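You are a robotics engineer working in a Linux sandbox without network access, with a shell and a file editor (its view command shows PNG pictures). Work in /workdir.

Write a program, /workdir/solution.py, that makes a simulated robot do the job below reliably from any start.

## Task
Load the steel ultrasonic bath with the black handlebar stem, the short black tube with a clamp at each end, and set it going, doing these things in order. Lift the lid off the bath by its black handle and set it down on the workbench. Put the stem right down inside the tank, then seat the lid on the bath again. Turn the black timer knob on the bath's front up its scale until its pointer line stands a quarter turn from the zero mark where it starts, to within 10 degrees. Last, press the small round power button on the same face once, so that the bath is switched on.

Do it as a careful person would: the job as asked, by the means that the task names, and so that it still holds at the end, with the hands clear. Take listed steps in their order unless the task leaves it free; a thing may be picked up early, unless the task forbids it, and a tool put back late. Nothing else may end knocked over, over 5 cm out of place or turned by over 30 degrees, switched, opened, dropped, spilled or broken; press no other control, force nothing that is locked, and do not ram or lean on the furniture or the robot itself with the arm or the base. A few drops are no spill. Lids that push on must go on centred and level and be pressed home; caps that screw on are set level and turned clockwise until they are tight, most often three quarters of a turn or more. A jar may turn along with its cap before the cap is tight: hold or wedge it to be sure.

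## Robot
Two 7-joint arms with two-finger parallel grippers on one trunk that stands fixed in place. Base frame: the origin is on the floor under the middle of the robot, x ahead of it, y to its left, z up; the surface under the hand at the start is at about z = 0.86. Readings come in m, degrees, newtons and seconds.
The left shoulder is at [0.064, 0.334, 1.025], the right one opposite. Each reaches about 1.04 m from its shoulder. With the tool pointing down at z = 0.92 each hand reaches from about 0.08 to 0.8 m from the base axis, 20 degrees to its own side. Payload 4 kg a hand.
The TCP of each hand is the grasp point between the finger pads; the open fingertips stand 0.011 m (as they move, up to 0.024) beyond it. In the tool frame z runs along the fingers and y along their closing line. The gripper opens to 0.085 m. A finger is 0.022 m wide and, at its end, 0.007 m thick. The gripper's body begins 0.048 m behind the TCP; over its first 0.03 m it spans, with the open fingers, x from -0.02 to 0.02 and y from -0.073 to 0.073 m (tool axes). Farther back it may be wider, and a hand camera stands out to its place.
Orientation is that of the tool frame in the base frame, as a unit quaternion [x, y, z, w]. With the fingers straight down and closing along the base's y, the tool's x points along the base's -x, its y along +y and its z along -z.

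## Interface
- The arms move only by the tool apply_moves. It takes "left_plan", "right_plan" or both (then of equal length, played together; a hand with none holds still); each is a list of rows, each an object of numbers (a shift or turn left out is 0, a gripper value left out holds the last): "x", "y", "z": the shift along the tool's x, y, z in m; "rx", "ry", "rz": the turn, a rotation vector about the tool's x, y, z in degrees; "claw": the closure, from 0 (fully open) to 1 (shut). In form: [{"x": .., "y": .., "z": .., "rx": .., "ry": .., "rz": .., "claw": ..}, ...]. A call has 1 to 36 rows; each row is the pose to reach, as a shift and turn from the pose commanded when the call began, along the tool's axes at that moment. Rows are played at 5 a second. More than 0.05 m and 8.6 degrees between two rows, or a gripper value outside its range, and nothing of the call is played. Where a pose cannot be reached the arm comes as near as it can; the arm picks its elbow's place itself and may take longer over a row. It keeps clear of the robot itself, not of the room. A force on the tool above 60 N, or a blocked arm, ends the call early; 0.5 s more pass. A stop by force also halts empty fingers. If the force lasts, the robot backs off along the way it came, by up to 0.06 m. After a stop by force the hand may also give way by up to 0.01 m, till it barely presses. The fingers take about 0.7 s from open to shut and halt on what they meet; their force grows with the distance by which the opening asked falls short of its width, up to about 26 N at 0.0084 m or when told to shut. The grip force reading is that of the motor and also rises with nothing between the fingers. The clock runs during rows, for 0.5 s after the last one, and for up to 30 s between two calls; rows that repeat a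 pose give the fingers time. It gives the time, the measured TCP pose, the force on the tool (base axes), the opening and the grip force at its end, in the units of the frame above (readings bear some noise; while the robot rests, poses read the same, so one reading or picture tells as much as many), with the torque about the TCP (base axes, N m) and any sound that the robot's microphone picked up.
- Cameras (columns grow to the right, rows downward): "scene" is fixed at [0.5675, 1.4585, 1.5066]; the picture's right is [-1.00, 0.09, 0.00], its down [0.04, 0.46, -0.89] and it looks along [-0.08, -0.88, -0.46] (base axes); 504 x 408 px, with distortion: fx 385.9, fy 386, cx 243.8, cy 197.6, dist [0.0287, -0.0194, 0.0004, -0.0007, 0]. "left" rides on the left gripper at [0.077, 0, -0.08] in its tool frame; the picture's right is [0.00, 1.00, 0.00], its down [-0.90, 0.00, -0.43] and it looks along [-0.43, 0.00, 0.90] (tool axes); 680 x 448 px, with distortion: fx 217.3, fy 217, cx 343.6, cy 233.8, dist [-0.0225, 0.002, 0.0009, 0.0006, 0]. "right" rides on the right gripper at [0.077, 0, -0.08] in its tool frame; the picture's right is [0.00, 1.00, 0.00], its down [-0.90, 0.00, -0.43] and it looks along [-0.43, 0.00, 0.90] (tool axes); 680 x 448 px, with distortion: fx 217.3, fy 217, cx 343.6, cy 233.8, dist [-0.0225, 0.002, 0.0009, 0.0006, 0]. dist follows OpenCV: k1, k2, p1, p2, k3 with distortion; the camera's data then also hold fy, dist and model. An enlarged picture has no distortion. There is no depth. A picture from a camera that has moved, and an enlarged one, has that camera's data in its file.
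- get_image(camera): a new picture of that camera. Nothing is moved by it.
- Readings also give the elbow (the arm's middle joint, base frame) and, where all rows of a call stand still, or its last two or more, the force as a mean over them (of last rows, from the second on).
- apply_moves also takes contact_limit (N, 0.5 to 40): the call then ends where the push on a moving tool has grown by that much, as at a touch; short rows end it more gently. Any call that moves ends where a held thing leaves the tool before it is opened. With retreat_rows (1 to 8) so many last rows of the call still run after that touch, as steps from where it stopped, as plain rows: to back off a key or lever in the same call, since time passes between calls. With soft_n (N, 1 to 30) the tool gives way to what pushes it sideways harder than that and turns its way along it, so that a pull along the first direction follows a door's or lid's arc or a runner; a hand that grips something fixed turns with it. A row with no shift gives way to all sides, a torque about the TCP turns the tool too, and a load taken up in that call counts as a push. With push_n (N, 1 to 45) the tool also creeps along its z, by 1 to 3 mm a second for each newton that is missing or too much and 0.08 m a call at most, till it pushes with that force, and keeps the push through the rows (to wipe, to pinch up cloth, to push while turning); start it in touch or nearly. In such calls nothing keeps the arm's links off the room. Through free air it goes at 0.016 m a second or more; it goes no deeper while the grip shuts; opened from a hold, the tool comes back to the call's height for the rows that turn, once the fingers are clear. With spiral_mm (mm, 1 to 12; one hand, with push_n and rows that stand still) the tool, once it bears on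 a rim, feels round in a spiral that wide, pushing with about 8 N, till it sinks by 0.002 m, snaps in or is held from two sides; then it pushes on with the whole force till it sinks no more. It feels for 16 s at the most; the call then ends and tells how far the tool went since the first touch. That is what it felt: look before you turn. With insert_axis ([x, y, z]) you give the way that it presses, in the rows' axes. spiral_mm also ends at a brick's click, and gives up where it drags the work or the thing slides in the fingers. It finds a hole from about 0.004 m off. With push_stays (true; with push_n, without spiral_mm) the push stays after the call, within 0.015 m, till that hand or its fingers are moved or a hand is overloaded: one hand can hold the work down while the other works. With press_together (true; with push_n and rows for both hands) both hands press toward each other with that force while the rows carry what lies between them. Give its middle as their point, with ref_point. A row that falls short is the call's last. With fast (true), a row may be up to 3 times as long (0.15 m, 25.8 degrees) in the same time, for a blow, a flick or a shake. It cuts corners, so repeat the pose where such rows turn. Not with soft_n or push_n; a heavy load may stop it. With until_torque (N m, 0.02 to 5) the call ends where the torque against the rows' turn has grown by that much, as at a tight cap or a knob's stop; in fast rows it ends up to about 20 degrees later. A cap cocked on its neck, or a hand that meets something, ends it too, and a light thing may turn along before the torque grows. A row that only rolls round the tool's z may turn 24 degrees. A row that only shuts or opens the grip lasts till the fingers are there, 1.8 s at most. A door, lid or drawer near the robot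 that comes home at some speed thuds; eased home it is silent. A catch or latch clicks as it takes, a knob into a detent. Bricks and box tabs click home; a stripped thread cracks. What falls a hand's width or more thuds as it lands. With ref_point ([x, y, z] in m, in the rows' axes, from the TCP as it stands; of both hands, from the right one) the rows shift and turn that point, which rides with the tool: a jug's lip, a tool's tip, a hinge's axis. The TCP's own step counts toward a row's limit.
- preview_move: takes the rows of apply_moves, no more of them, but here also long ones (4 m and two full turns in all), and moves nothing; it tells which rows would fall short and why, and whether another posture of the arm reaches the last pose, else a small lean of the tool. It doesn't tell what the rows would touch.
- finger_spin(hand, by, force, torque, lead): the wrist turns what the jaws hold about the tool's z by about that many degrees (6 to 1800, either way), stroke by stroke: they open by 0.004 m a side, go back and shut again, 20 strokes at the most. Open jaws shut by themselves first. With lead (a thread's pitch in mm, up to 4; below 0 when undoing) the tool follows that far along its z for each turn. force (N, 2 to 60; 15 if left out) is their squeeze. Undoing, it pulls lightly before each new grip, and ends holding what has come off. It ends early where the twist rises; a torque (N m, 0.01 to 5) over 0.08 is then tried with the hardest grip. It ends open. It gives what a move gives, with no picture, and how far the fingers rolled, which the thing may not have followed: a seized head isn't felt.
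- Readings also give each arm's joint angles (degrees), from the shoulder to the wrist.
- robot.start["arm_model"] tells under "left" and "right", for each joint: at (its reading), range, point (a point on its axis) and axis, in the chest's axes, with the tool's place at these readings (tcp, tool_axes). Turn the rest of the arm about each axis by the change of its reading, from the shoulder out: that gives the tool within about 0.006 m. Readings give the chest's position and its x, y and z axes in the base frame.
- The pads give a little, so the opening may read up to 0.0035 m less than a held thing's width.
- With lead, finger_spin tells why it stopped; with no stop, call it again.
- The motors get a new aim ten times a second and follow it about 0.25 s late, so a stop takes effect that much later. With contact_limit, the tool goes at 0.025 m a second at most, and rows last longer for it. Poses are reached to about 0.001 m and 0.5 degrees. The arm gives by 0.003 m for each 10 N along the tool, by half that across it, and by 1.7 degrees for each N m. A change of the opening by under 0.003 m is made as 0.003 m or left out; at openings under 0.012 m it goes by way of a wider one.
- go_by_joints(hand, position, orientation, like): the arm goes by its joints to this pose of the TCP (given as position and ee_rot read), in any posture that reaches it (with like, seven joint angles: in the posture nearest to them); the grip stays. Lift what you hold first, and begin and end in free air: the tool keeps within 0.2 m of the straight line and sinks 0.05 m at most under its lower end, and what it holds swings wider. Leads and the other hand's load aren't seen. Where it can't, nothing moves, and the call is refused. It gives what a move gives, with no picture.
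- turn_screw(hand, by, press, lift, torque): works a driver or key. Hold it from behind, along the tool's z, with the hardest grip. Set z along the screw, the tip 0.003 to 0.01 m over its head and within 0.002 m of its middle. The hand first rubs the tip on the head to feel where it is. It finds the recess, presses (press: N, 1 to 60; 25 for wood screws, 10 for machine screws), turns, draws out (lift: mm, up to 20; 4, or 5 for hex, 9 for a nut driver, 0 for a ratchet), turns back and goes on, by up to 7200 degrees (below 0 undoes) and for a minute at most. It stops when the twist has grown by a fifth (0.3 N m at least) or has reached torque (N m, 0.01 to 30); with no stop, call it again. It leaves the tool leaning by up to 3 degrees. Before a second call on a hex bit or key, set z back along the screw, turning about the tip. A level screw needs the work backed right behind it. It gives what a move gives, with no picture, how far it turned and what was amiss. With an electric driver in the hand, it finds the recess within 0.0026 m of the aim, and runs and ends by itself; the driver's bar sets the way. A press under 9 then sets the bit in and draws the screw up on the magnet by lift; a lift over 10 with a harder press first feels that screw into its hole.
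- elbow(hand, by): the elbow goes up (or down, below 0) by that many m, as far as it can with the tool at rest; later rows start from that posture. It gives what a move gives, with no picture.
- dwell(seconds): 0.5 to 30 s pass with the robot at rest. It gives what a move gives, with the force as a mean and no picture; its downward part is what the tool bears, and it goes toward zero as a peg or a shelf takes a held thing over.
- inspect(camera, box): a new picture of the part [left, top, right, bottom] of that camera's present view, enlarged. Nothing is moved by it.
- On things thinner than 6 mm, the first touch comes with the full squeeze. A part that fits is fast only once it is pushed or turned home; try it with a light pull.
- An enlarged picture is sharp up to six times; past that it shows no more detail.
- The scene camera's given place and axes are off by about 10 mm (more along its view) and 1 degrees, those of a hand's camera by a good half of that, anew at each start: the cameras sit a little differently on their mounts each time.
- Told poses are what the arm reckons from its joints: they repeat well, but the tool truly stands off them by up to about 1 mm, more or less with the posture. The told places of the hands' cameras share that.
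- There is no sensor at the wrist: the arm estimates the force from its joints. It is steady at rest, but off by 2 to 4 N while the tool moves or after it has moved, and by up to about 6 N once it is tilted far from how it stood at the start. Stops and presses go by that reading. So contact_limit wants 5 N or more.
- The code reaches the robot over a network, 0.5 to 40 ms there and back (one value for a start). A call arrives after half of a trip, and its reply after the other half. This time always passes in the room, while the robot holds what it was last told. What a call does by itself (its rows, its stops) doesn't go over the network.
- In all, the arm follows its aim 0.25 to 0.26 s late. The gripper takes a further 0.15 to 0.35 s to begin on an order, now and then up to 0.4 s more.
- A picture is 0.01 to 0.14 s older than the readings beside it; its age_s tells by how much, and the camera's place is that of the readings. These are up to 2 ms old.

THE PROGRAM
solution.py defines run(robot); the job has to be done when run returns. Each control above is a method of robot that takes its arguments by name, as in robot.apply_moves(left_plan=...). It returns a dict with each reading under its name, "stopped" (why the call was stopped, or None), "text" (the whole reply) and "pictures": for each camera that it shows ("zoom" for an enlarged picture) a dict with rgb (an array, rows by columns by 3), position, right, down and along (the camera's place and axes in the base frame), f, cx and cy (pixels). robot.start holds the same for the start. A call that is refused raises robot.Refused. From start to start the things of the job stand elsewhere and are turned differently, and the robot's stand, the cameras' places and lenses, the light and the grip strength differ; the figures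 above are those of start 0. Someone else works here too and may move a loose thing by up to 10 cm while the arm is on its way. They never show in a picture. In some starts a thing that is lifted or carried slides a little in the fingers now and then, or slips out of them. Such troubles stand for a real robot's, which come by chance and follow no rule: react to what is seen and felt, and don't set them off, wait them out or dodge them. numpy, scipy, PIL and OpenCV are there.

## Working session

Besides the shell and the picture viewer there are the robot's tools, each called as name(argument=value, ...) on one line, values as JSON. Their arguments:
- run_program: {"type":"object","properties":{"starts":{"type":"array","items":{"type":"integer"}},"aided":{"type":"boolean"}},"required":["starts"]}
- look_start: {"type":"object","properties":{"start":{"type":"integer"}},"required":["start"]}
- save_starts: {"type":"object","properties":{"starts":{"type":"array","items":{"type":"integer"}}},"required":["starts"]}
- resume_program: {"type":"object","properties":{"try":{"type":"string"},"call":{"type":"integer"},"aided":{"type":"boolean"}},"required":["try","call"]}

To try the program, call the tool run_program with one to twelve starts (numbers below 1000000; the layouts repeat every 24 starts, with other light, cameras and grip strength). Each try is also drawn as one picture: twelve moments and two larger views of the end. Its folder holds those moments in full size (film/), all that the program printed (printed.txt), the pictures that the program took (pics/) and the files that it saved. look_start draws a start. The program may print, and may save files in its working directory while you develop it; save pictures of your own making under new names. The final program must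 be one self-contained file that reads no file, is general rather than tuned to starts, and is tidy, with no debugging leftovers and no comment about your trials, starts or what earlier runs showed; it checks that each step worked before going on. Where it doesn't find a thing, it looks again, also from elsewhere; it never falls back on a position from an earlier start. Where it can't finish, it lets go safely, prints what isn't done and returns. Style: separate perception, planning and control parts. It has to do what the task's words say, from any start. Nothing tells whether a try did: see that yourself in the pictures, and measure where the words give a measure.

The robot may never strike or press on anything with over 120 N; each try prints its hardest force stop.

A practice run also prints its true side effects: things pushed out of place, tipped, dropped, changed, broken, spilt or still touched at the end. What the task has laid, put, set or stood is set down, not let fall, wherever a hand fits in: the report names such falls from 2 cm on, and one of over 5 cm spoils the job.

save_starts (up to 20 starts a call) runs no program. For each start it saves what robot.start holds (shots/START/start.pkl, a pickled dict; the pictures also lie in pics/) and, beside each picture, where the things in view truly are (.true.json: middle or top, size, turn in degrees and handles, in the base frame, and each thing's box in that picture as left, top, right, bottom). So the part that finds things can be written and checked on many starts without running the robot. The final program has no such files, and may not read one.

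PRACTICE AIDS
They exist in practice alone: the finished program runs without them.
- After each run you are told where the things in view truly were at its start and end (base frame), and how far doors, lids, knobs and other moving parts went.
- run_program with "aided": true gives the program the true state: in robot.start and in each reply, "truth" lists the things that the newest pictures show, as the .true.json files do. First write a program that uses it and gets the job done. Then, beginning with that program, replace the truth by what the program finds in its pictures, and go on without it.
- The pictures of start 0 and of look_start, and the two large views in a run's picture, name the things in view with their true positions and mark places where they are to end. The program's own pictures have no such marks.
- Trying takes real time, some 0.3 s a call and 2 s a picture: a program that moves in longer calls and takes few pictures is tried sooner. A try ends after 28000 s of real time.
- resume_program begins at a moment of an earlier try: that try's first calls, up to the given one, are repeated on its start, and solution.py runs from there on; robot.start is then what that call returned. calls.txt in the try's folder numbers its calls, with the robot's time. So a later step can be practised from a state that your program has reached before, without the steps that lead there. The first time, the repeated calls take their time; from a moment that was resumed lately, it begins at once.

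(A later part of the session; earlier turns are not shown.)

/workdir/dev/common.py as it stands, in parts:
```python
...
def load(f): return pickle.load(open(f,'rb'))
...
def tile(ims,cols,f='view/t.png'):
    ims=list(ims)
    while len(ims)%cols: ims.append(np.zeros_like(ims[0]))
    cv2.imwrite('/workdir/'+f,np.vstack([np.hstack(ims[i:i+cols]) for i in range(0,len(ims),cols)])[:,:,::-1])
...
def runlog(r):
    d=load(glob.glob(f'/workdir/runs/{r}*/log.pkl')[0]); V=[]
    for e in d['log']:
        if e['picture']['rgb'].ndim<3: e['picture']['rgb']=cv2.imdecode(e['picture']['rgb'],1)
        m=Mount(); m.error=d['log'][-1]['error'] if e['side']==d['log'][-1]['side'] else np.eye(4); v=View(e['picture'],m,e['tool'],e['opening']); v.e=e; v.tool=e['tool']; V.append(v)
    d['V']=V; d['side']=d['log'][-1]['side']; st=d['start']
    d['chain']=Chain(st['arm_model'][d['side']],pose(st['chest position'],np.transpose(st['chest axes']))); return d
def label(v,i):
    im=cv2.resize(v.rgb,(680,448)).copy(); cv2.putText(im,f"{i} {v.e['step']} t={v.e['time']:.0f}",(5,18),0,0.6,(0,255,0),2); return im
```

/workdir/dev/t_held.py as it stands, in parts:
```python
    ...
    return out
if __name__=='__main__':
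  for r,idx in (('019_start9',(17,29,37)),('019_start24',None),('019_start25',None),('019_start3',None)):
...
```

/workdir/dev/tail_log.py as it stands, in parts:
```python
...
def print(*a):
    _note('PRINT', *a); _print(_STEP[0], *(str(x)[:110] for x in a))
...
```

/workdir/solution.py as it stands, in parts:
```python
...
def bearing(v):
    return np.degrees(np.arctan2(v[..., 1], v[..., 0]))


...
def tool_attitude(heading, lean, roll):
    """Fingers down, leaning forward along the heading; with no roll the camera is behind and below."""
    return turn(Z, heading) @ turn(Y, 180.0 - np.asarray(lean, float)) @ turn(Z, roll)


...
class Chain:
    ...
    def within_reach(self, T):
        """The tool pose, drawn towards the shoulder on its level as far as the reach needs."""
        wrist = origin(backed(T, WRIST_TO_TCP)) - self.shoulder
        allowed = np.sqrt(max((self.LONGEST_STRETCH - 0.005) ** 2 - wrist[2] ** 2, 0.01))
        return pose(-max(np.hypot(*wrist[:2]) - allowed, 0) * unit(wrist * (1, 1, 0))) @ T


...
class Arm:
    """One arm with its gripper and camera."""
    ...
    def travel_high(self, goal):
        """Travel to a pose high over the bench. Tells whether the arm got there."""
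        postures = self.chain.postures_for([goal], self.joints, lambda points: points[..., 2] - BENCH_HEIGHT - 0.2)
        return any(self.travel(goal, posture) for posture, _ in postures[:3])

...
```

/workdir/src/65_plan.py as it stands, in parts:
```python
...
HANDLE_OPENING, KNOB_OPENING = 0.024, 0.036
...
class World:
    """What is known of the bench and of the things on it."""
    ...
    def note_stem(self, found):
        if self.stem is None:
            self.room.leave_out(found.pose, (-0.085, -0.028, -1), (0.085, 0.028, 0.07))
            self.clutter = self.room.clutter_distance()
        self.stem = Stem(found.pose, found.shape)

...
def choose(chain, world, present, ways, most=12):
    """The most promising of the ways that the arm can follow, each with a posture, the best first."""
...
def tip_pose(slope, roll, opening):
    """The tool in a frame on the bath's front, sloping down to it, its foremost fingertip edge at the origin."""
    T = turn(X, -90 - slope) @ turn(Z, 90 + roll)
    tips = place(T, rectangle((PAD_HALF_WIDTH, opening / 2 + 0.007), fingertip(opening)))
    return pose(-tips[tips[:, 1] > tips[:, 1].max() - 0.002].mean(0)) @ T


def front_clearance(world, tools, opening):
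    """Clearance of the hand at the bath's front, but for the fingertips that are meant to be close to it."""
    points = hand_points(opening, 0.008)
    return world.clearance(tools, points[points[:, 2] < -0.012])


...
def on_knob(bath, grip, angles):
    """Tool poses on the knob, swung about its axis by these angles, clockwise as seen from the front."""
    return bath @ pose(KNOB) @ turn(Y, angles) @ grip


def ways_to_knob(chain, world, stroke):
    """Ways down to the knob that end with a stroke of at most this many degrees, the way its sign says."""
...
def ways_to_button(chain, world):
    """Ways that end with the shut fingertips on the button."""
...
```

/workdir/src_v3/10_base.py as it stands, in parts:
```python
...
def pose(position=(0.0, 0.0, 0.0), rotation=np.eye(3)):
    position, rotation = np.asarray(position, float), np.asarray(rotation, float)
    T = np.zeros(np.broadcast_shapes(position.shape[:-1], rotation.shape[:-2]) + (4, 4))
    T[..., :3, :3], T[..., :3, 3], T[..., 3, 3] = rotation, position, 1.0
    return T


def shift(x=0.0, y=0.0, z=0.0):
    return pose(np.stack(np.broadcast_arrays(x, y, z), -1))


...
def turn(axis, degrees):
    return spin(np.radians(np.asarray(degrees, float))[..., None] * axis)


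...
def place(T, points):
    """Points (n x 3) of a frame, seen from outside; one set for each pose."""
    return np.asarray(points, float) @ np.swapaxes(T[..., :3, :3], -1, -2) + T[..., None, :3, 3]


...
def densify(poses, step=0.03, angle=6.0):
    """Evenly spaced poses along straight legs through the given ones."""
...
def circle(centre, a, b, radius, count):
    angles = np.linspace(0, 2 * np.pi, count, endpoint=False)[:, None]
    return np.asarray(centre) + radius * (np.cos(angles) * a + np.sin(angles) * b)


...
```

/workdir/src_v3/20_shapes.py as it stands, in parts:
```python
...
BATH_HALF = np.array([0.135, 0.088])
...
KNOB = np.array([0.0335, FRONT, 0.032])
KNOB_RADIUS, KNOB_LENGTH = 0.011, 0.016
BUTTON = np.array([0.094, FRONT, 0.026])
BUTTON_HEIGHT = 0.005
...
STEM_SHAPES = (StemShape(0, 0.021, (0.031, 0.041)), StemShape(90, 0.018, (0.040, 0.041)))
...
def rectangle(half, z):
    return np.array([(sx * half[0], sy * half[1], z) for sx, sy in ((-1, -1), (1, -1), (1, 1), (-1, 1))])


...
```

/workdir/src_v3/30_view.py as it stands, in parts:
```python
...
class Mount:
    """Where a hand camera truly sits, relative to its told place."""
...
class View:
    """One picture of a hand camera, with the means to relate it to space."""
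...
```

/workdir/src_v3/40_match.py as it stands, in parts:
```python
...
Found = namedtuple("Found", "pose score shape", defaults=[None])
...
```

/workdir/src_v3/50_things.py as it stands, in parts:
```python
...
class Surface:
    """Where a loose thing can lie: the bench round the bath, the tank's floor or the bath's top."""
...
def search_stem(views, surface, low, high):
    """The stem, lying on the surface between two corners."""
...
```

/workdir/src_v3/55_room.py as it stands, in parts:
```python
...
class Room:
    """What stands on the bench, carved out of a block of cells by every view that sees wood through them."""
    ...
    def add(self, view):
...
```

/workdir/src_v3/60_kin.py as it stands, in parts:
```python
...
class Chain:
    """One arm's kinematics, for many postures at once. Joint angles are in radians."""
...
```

```bash
cd /workdir; cat > dev/worlds.py <<'EOF'
from common import *
import os
RUNS = sorted(os.path.basename(os.path.dirname(f)) for f in glob.glob('/workdir/runs/*/log.pkl') if int(os.path.basename(os.path.dirname(f))[:3]) >= 19)
def world_of(r):
    f = f'/workdir/cache/{r}.pkl'
    if not os.path.exists(f):
        d = load(f'/workdir/runs/{r}/log.pkl'); side = d['log'][-1]['side']
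        m = Mount(); m.error = d['log'][-1]['error']
        S = [e for e in d['log'] if e['step'] == 'survey' and e['side'] == side][-8:]
        for e in S: e['picture']['rgb'] = cv2.imdecode(e['picture']['rgb'], 1)
        views = [View(e['picture'], m, e['tool'], e['opening']) for e in S]
        room = Room(d['bench'], (0.12, d['bath'][1, 3] - 0.45), (1.0, d['bath'][1, 3] + 0.7))
        for v in views: room.add(v)
        stem = search_stem(views, Surface(d['bath'], 0.0), room.low, room.high)
        os.makedirs('/workdir/cache', exist_ok=True)
        pickle.dump(dict(room={k: v for k, v in vars(room).items() if k not in ('cells', 'top')}, stem=(stem.pose, stem.score, STEM_SHAPES.index(stem.shape) if stem.shape else 0), bath=d['bath'], lid=d['lid'], start=d['start'], side=side, joints=d['log'][-1]['joints']), open(f, 'wb'))
    c = load(f); R = c['room']; room = Room(R['bench'], R['low'], R['high']); vars(room).update(R)
    w = World(room, c['bath'])
    if c['stem'][1] > 0.55: w.note_stem(Found(c['stem'][0], c['stem'][1], STEM_SHAPES[c['stem'][2]]))
    st = c['start']; chain = Chain(st['arm_model'][c['side']], pose(st['chest position'], np.transpose(st['chest axes'])))
    return w, chain, c
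def height_map(w, half=0.35, sc=8):
    room = w.room; filled = room.doubts >= 2
    labels, _ = ndimage.label(filled, np.ones((3, 3, 3)))
    standing = np.isin(labels, np.unique(labels[:, :, :3])) & filled
    h = np.where(standing.any(2), standing.shape[2] - np.argmax(standing[:, :, ::-1], 2), 0)
    im = cv2.applyColorMap((h * 7.5).astype(np.uint8), cv2.COLORMAP_JET)[:, :, ::-1].copy(); im[h == 0] = 235
    im = cv2.resize(im, None, fx=sc, fy=sc, interpolation=cv2.INTER_NEAREST)
    def px(P): return ((np.asarray(P)[..., :2] - room.low) / room.CELL * sc + sc / 2)[..., ::-1].astype(np.int32)
    cv2.polylines(im, [px(place(w.bath, rectangle(BATH_HALF, 0)))], True, (0, 0, 0), 2)
    for p in (KNOB, BUTTON): cv2.circle(im, tuple(int(k) for k in px(place(w.bath, [p]))[0]), 5, (255, 0, 255), -1)
    if w.stem: 
        for p in px(place(w.stem.pose, w.stem.shape.points)): cv2.circle(im, tuple(int(k) for k in p), 1, (0, 0, 0), -1)
    return im, px
if __name__ == '__main__':
    for r in RUNS: world_of(r); print(r, end=' ', flush=True)
EOF
cd dev; time python3 worlds.py; cat > t_map.py <<'EOF'
from worlds import *
ims=[]
for r in sys.argv[1:]:
    w,ch,c=world_of(r); im,px=height_map(w,sc=6); ims.append(np.ascontiguousarray(im[::-1,::-1])[100:,150:][:560,:700])
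tile(ims,len(ims))
EOF
python3 t_map.py 027_start14 027_start43 027_start23
```

```text
019_start24 019_start25 019_start3 019_start9 020_start10 020_start11 020_start12 020_start2 020_start4 020_start5 020_start7 020_start8 027_start13 027_start14 027_start15 027_start16 027_start17 027_start20 027_start21 027_start22 027_start23 027_start30 027_start42 027_start43 
real	4m32.801s
user	4m50.046s
sys	0m9.637s
```

View /workdir/view/t.png

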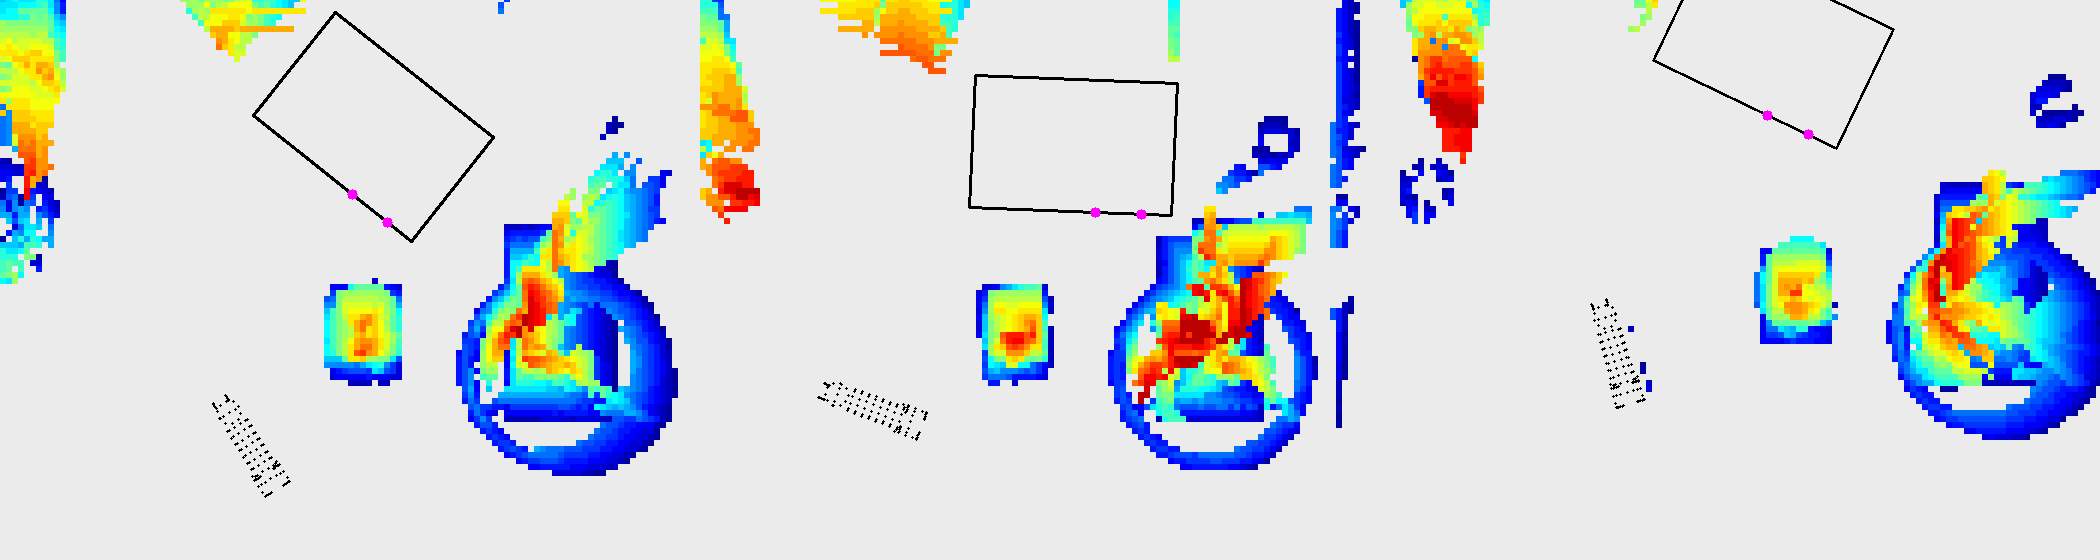

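```bash
cd /workdir/dev; cat > t_front.py <<'EOF'
from worlds import *
np.set_printoptions(precision=1, suppress=True, linewidth=200)
for r in (sys.argv[1:] or RUNS):
    w,ch,c=world_of(r); t=time.time()
    K=ways_to_knob(ch,w,45.); kc=choose(ch,w,c['joints'],K); t1=time.time()
    B=ways_to_button(ch,w); bc=choose(ch,w,c['joints'],B)
    def cl(way,o): return 1000*front_clearance(w,densify(way.waypoints,0.015),o).min()
    print(r,'knob',len(K),len(kc), kc and f"{cl(kc[0][0],KNOB_OPENING):.1f} {np.array(kc[0][0].detail[1:3])}",'| button',len(B),len(bc), bc and f"{cl(bc[0][0],0.):.1f}", f'{t1-t:.1f}s {time.time()-t1:.1f}s',flush=True)
EOF
python3 t_front.py
cat > t_d.py <<'EOF'
from worlds import *
np.set_printoptions(precision=0, suppress=True, linewidth=220)
w,ch,c=world_of('027_start43')
angles = np.arange(-25.0, 35.1, 5)
for slope, roll in ((40, 180), (46, 180), (51, 180), (45, 0), (53, 0), (60, 0)):
    grip = shift(y=-0.004) @ tip_pose(slope, roll, 2 * KNOB_RADIUS)
    print(slope,roll,1000*front_clearance(w, on_knob(w.bath, grip, angles), KNOB_OPENING))
w,ch,c=world_of('027_start14')
for roll in range(0,360,45):
  for slope in (40,50,60,65):
    tip = turn(Y, np.arange(-60,61,10)) @ tip_pose(slope, roll, 0.0)
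    T = w.bath @ pose(BUTTON - BUTTON_HEIGHT * Y) @ tip
    print(roll,slope,1000*front_clearance(w,T,0.))
EOF
python3 t_d.py
```

```text
019_start24 knob 6 12 11.5 [-25.  20.] | button 9 12 15.7 0.7s 1.0s
019_start25 knob 6 12 10.5 [-22.5  22.5] | button 10 12 17.0 1.2s 0.7s
019_start3 knob 6 12 12.4 [-22.5  22.5] | button 10 12 15.8 1.1s 0.7s
019_start9 knob 5 10 10.2 [-25.  20.] | button 9 12 15.7 0.7s 1.3s
020_start10 knob 4 8 1.1 [-2.5 25. ] | button 10 12 15.7 0.7s 1.2s
020_start11 knob 6 10 14.5 [-22.5  22.5] | button 10 12 17.1 0.9s 0.9s
020_start12 knob 4 8 10.4 [-22.5  22.5] | button 10 12 15.7 0.7s 0.7s
020_start2 knob 6 12 12.4 [-22.5  22.5] | button 10 12 15.7 0.7s 0.8s
020_start4 knob 6 12 9.1 [-22.5  22.5] | button 4 8 8.5 1.2s 0.7s
020_start5 knob 5 10 1.3 [-2.5 27.5] | button 10 12 15.7 0.8s 0.9s
020_start7 knob 6 10 9.4 [-25.  20.] | button 10 12 14.7 1.0s 1.0s
020_start8 knob 6 12 23.6 [-22.5  22.5] | button 10 12 19.8 1.0s 1.0s
027_start13 knob 6 12 12.4 [-22.5  22.5] | button 10 12 15.7 1.2s 1.2s
027_start14 knob 6 12 8.5 [-25.    7.5] | button 0 0 [] 0.8s 0.2s
027_start15 knob 0 0 [] | button 10 12 15.7 0.1s 0.9s
027_start16 knob 6 12 9.1 [-25.   12.5] | button 10 12 14.7 0.8s 1.3s
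027_start17 knob 5 10 7.7 [-10.    7.5] | button 8 12 9.4 0.9s 0.7s
027_start20 knob 5 10 2.4 [-20.  25.] | button 10 12 20.6 1.1s 1.1s
027_start21 knob 6 12 23.6 [-22.5  22.5] | button 10 12 19.8 1.1s 0.7s
027_start22 knob 6 12 12.4 [-22.5  22.5] | button 10 12 15.7 1.0s 0.9s
027_start23 knob 6 12 12.4 [-25.   17.5] | button 10 12 15.7 0.7s 0.7s
027_start30 knob 3 6 9.3 [10. 20.] | button 10 12 15.7 0.4s 0.8s
027_start42 knob 5 10 10.1 [-25.    7.5] | button 6 12 14.7 0.6s 0.6s
027_start43 knob 0 0 [] | button 3 6 0.2 0.1s 0.4s
40 180 [-35. -27. -24. -16.   3.   6.   4. -14. -12. -19. -20. -19. -20.]
46 180 [-37. -30. -21.  -4.   5.   7.   4. -10. -11. -17. -20. -24. -25.]
51 180 [-33. -30. -20.  -1.   9.   9.   9.  -4.  -9. -19. -21. -26. -23.]
45 0 [-38. -32. -23. -16.  -2.  -5. -15. -14. -10. -14. -20. -22. -22.]
53 0 [-40. -34. -25. -17.  -4.  -3. -15. -13. -10. -19. -26. -23. -21.]
60 0 [-38. -36. -27. -17.  -2.   7.  -0.  -6.   2. -16. -26. -24. -23.]
0 40 [-12. -15. -16. -16. -22. -27. -36. -46. -51. -53. -50. -54. -56.]
0 50 [ -3.   7.   4.  -4. -12. -20. -34. -44. -50. -51. -53. -52. -53.]
0 60 [  3.  17.  14.   8.  -2. -16. -23. -38. -45. -46. -48. -49. -51.]
0 65 [  6.  10.  10.  10.   5.  -5. -21. -35. -39. -47. -52. -52. -52.]
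45 40 [-32. -20. -17. -21. -25. -28. -37. -46. -50. -54. -50. -54. -55.]
45 50 [-20.  -5.  -1. -14. -21. -27. -31. -43. -49. -49. -53. -51. -51.]
45 60 [ -9.   7.   5.  -2.  -8. -19. -25. -34. -45. -47. -48. -46. -43.]
45 65 [ -4.   4.   4.   4.  -5. -16. -23. -28. -38. -42. -41. -40. -48.]
90 40 [-27. -17. -19. -23. -31. -39. -48. -53. -50. -53. -51. -53. -57.]
90 50 [-17.   3.   3. -10. -24. -36. -44. -46. -48. -51. -50. -53. -53.]
90 60 [ -9.   0.   0.   0.  -4. -20. -29. -33. -40. -45. -45. -41. -41.]
90 65 [ -9.  -9.  -9.  -9.  -9. -11. -21. -25. -33. -35. -35. -32. -31.]
135 40 [ -8. -10. -18. -24. -30. -38. -48. -52. -53. -54. -53. -54. -56.]
135 50 [ -0.  10.   1. -18. -28. -40. -48. -49. -54. -54. -51. -54. -54.]
135 60 [  7.   7.   7.   2. -18. -28. -41. -47. -47. -53. -51. -49. -48.]
135 65 [ -4.  -4.  -4.  -4.  -8. -22. -34. -41. -49. -48. -45. -40. -39.]
180 40 [-10. -11. -16. -19. -22. -27. -36. -46. -51. -53. -50. -54. -56.]
180 50 [ -3.  10.   7.  -4. -12. -20. -34. -44. -50. -51. -53. -52. -53.]
180 60 [ -7.  -7.  -7.  -7.  -7. -16. -23. -35. -45. -50. -54. -53. -53.]
180 65 [ -9.  -9.  -9.  -9.  -9.  -9. -24. -34. -47. -49. -49. -49. -49.]
225 40 [ -4. -10. -17. -21. -25. -28. -42. -44. -50. -54. -50. -54. -55.]
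225 50 [  6.   5.  -1. -14. -21. -27. -32. -43. -49. -49. -53. -51. -52.]
225 60 [  7.   7.   5.  -2.  -8. -19. -25. -34. -45. -47. -48. -51. -49.]
225 65 [ -4.  -4.  -4.  -4.  -5. -16. -23. -28. -38. -42. -44. -49. -48.]
270 40 [-16. -17. -28. -41. -43. -49. -46. -48. -49. -53. -51. -53. -57.]
270 50 [  8.   6.  -4. -22. -30. -40. -38. -45. -47. -51. -50. -53. -53.]
270 60 [  0.   0.   0.   0. -16. -21. -33. -40. -43. -45. -45. -40. -37.]
270 65 [ -9.  -9.  -9.  -9.  -9. -18. -28. -29. -33. -35. -35. -30. -31.]
315 40 [-21. -29. -37. -47. -52. -53. -54. -55. -55. -54. -56. -56. -56.]
315 50 [ -0. -18. -30. -40. -51. -50. -52. -52. -53. -54. -55. -54. -54.]
315 60 [  7.  -2. -22. -33. -44. -49. -51. -51. -52. -54. -55. -55. -56.]
315 65 [  4.   4. -11. -26. -38. -47. -50. -52. -53. -50. -48. -47. -48.]
```

```bash
cd /workdir; cat src/*.py dev/tail_resume.py > solution.py; cat >> solution.py <<'EOF'
def run(robot):
    r = '027_start43'
    d = _pk.load(open(f'/workdir/runs/{r}/log.pkl', 'rb'))
    robot.start = {**d['start'], **dict(robot.start)}
    arm = Arm(robot, d['log'][-1]['side']); knob = place(d['bath'], [KNOB])[0]; out = []
    for ahead, aside, height, lean, roll in ((-0.26,-0.36,0.33,10,300), (-0.26,-0.36,0.33,10,270), (-0.12,-0.36,0.33,12,240), (-0.35,-0.30,0.33,5,320), (0.0,-0.3,0.36,15,220),(-0.26,-0.46,0.33,10,300)):
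        position = np.array([np.clip(knob[0] + ahead, 0.25, 0.58), knob[1] + aside, 0.86 + height])
        T = arm.chain.within_reach(pose(position) @ tool_attitude(bearing(position - arm.chain.shoulder), lean, roll))
        ok = arm.travel_high(T); print(ahead, aside, roll, ok)
        if ok: out.append((robot.get_image(camera=arm.side)['pictures'][arm.side], arm.tool))
    _pk.dump(out, open('extra.pkl', 'wb'))
EOF
sed -n 18,22p runs/027_start43/calls.txt; grep -n "survey\|picture" runs/027_start43/notes.txt | head -12
```

```text
18 32.4 s go_by_joints
19 32.4 s get_image
20 56.8 s go_by_joints
21 56.8 s preview_move
22 57.8 s apply_moves
1:  picture 0 t=0.0 by <genexpr>
3:  picture 1 t=0.0 by <genexpr>
5:  picture 2 t=12.0 by survey
6:  picture 3 t=15.2 by survey
7:  picture 4 t=17.6 by survey
8:  picture 5 t=19.9 by survey
9:  picture 6 t=22.9 by survey
10:  picture 7 t=25.9 by survey
11:  picture 8 t=28.7 by survey
12:  picture 9 t=32.4 by survey
19:  picture 10 t=57.8 by views
25:  picture 11 t=69.3 by watch
```

resume_program(try="027_start43", call=19)

```text
start 43: the program ran to its end; ended at 55 s after 12 calls; force stops 0; side effects: none; picture: runs/028_start43/film.png
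truly, at the start (base frame, m): bath lid middle [0.667, -0.297, 1.056], turned -92.0 degrees; plywood workbench top [0.65, 0.45, 0.86], turned -90.0 degrees; handlebar stem middle [0.319, -0.028, 0.881], turned -110.0 degrees; ultrasonic bath middle [0.668, -0.297, 0.95], turned -92.0 degrees; ultrasonic bath timer knob middle [0.571, -0.327, 0.892], turned to 0.0 degrees (shut 0.0, open 270.0); ultrasonic bath power button middle [0.574, -0.388, 0.886], slid to -0.0 (shut 0.0, open 0.002); thickness gauge plunger middle [0.4, -0.22, 1.01], slid to -0.0 (shut 0.0, open 0.03); thickness gauge power button middle [0.38, -0.242, 0.955], slid to -0.0 (shut 0.0, open 0.003); feeler arm middle [0.551, -0.48, 1.025], turned to 105.0 degrees (shut -3.0, open 105.0); run-out handwheel middle [0.367, -0.484, 0.895], turned to 60.0 degrees (shut 0.0, open 360.0); run-out zero button middle [0.52, -0.588, 0.96], slid to -0.0 (shut 0.0, open 0.003)
truly, at the end (base frame, m): bath lid middle [0.667, -0.297, 1.056], turned -92.0 degrees; plywood workbench top [0.65, 0.45, 0.86], turned -90.0 degrees; handlebar stem middle [0.319, -0.028, 0.881], turned -110.0 degrees; ultrasonic bath middle [0.668, -0.297, 0.95], turned -92.0 degrees; ultrasonic bath timer knob middle [0.571, -0.327, 0.892], turned to 0.0 degrees (shut 0.0, open 270.0); ultrasonic bath power button middle [0.574, -0.388, 0.886], slid to -0.0 (shut 0.0, open 0.002); run-out zero button middle [0.52, -0.588, 0.96], slid to -0.0 (shut 0.0, open 0.003); glazed brake pad middle [0.4, 0.52, 0.862], turned -90.0 degrees; worn out brake pad middle [0.4, 0.45, 0.862], turned -90.0 degrees; nail brush middle [0.3, 0.35, 0.877], turned 0.0 degrees; feeler arm middle [0.551, -0.48, 1.025], turned to 105.0 degrees (shut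 -3.0, open 105.0); run-out handwheel middle [0.367, -0.484, 0.895], turned to 60.0 degrees (shut 0.0, open 360.0)
truly, parts that move: ultrasonic bath timer knob turns from 0 (shut) to 270 (open) degrees: 0 at the start, 0 to 0 on the way, 0 at the end; ultrasonic bath power button slides from 0 (shut) to 2 (open) mm: -0 at the start, -0 to -0 on the way, -0 at the end; thickness gauge plunger slides from 0 (shut) to 30 (open) mm: -0 at the start, -0 to -0 on the way, -0 at the end; thickness gauge power button slides from 0 (shut) to 3 (open) mm: -0 at the start, -0 to -0 on the way, -0 at the end; feeler arm turns from -3 (shut) to 105 (open) degrees: 105 at the start, 105 to 105 on the way, 105 at the end; run-out handwheel turns from 0 (shut) to 360 (open) degrees: 60 at the start, 60 to 60 on the way, 60 at the end; run-out zero button slides from 0 (shut) to 3 (open) mm: -0 at the start, -0 to -0 on the way, -0 at the end; rags drawer slides from 0 (shut) to 360 (open) mm: 0 at the start, 0 to 0 on the way, 0 at the end
-0.26 -0.36 300 True
-0.26 -0.36 270 True
-0.12 -0.36 240 True
-0.35 -0.3 320 True
0.0 -0.3 220 True
-0.26 -0.46 300 True
```

```bash
cd /workdir/dev; cat > t_extra.py <<'EOF'
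from worlds import *
r='027_start43'
d=load(f'/workdir/runs/{r}/log.pkl'); m=Mount(); m.error=d['log'][-1]['error']
E=[View(p,m,t,0.085) for p,t in load('/workdir/runs/028_start43/extra.pkl')]
tile([cv2.resize(v.rgb,(544,358)) for v in E],3,'view/u.png')
ims=[]
for sel in ([],[0],[2],[3],[4],[5],[0,4],[0,1,2,3,4,5]):
    w,ch,c=world_of(r)
    for i in sel: w.room.add(E[i])
    w=World(w.room,w.bath)
    im,px=height_map(w,sc=5); im=np.ascontiguousarray(im[::-1,::-1])[180:560,330:720].copy(); cv2.putText(im,str(sel),(5,20),0,0.6,(0,0,0),2); ims.append(im)
tile(ims,4)
EOF
python3 t_extra.py
```

```text
(no output)
```

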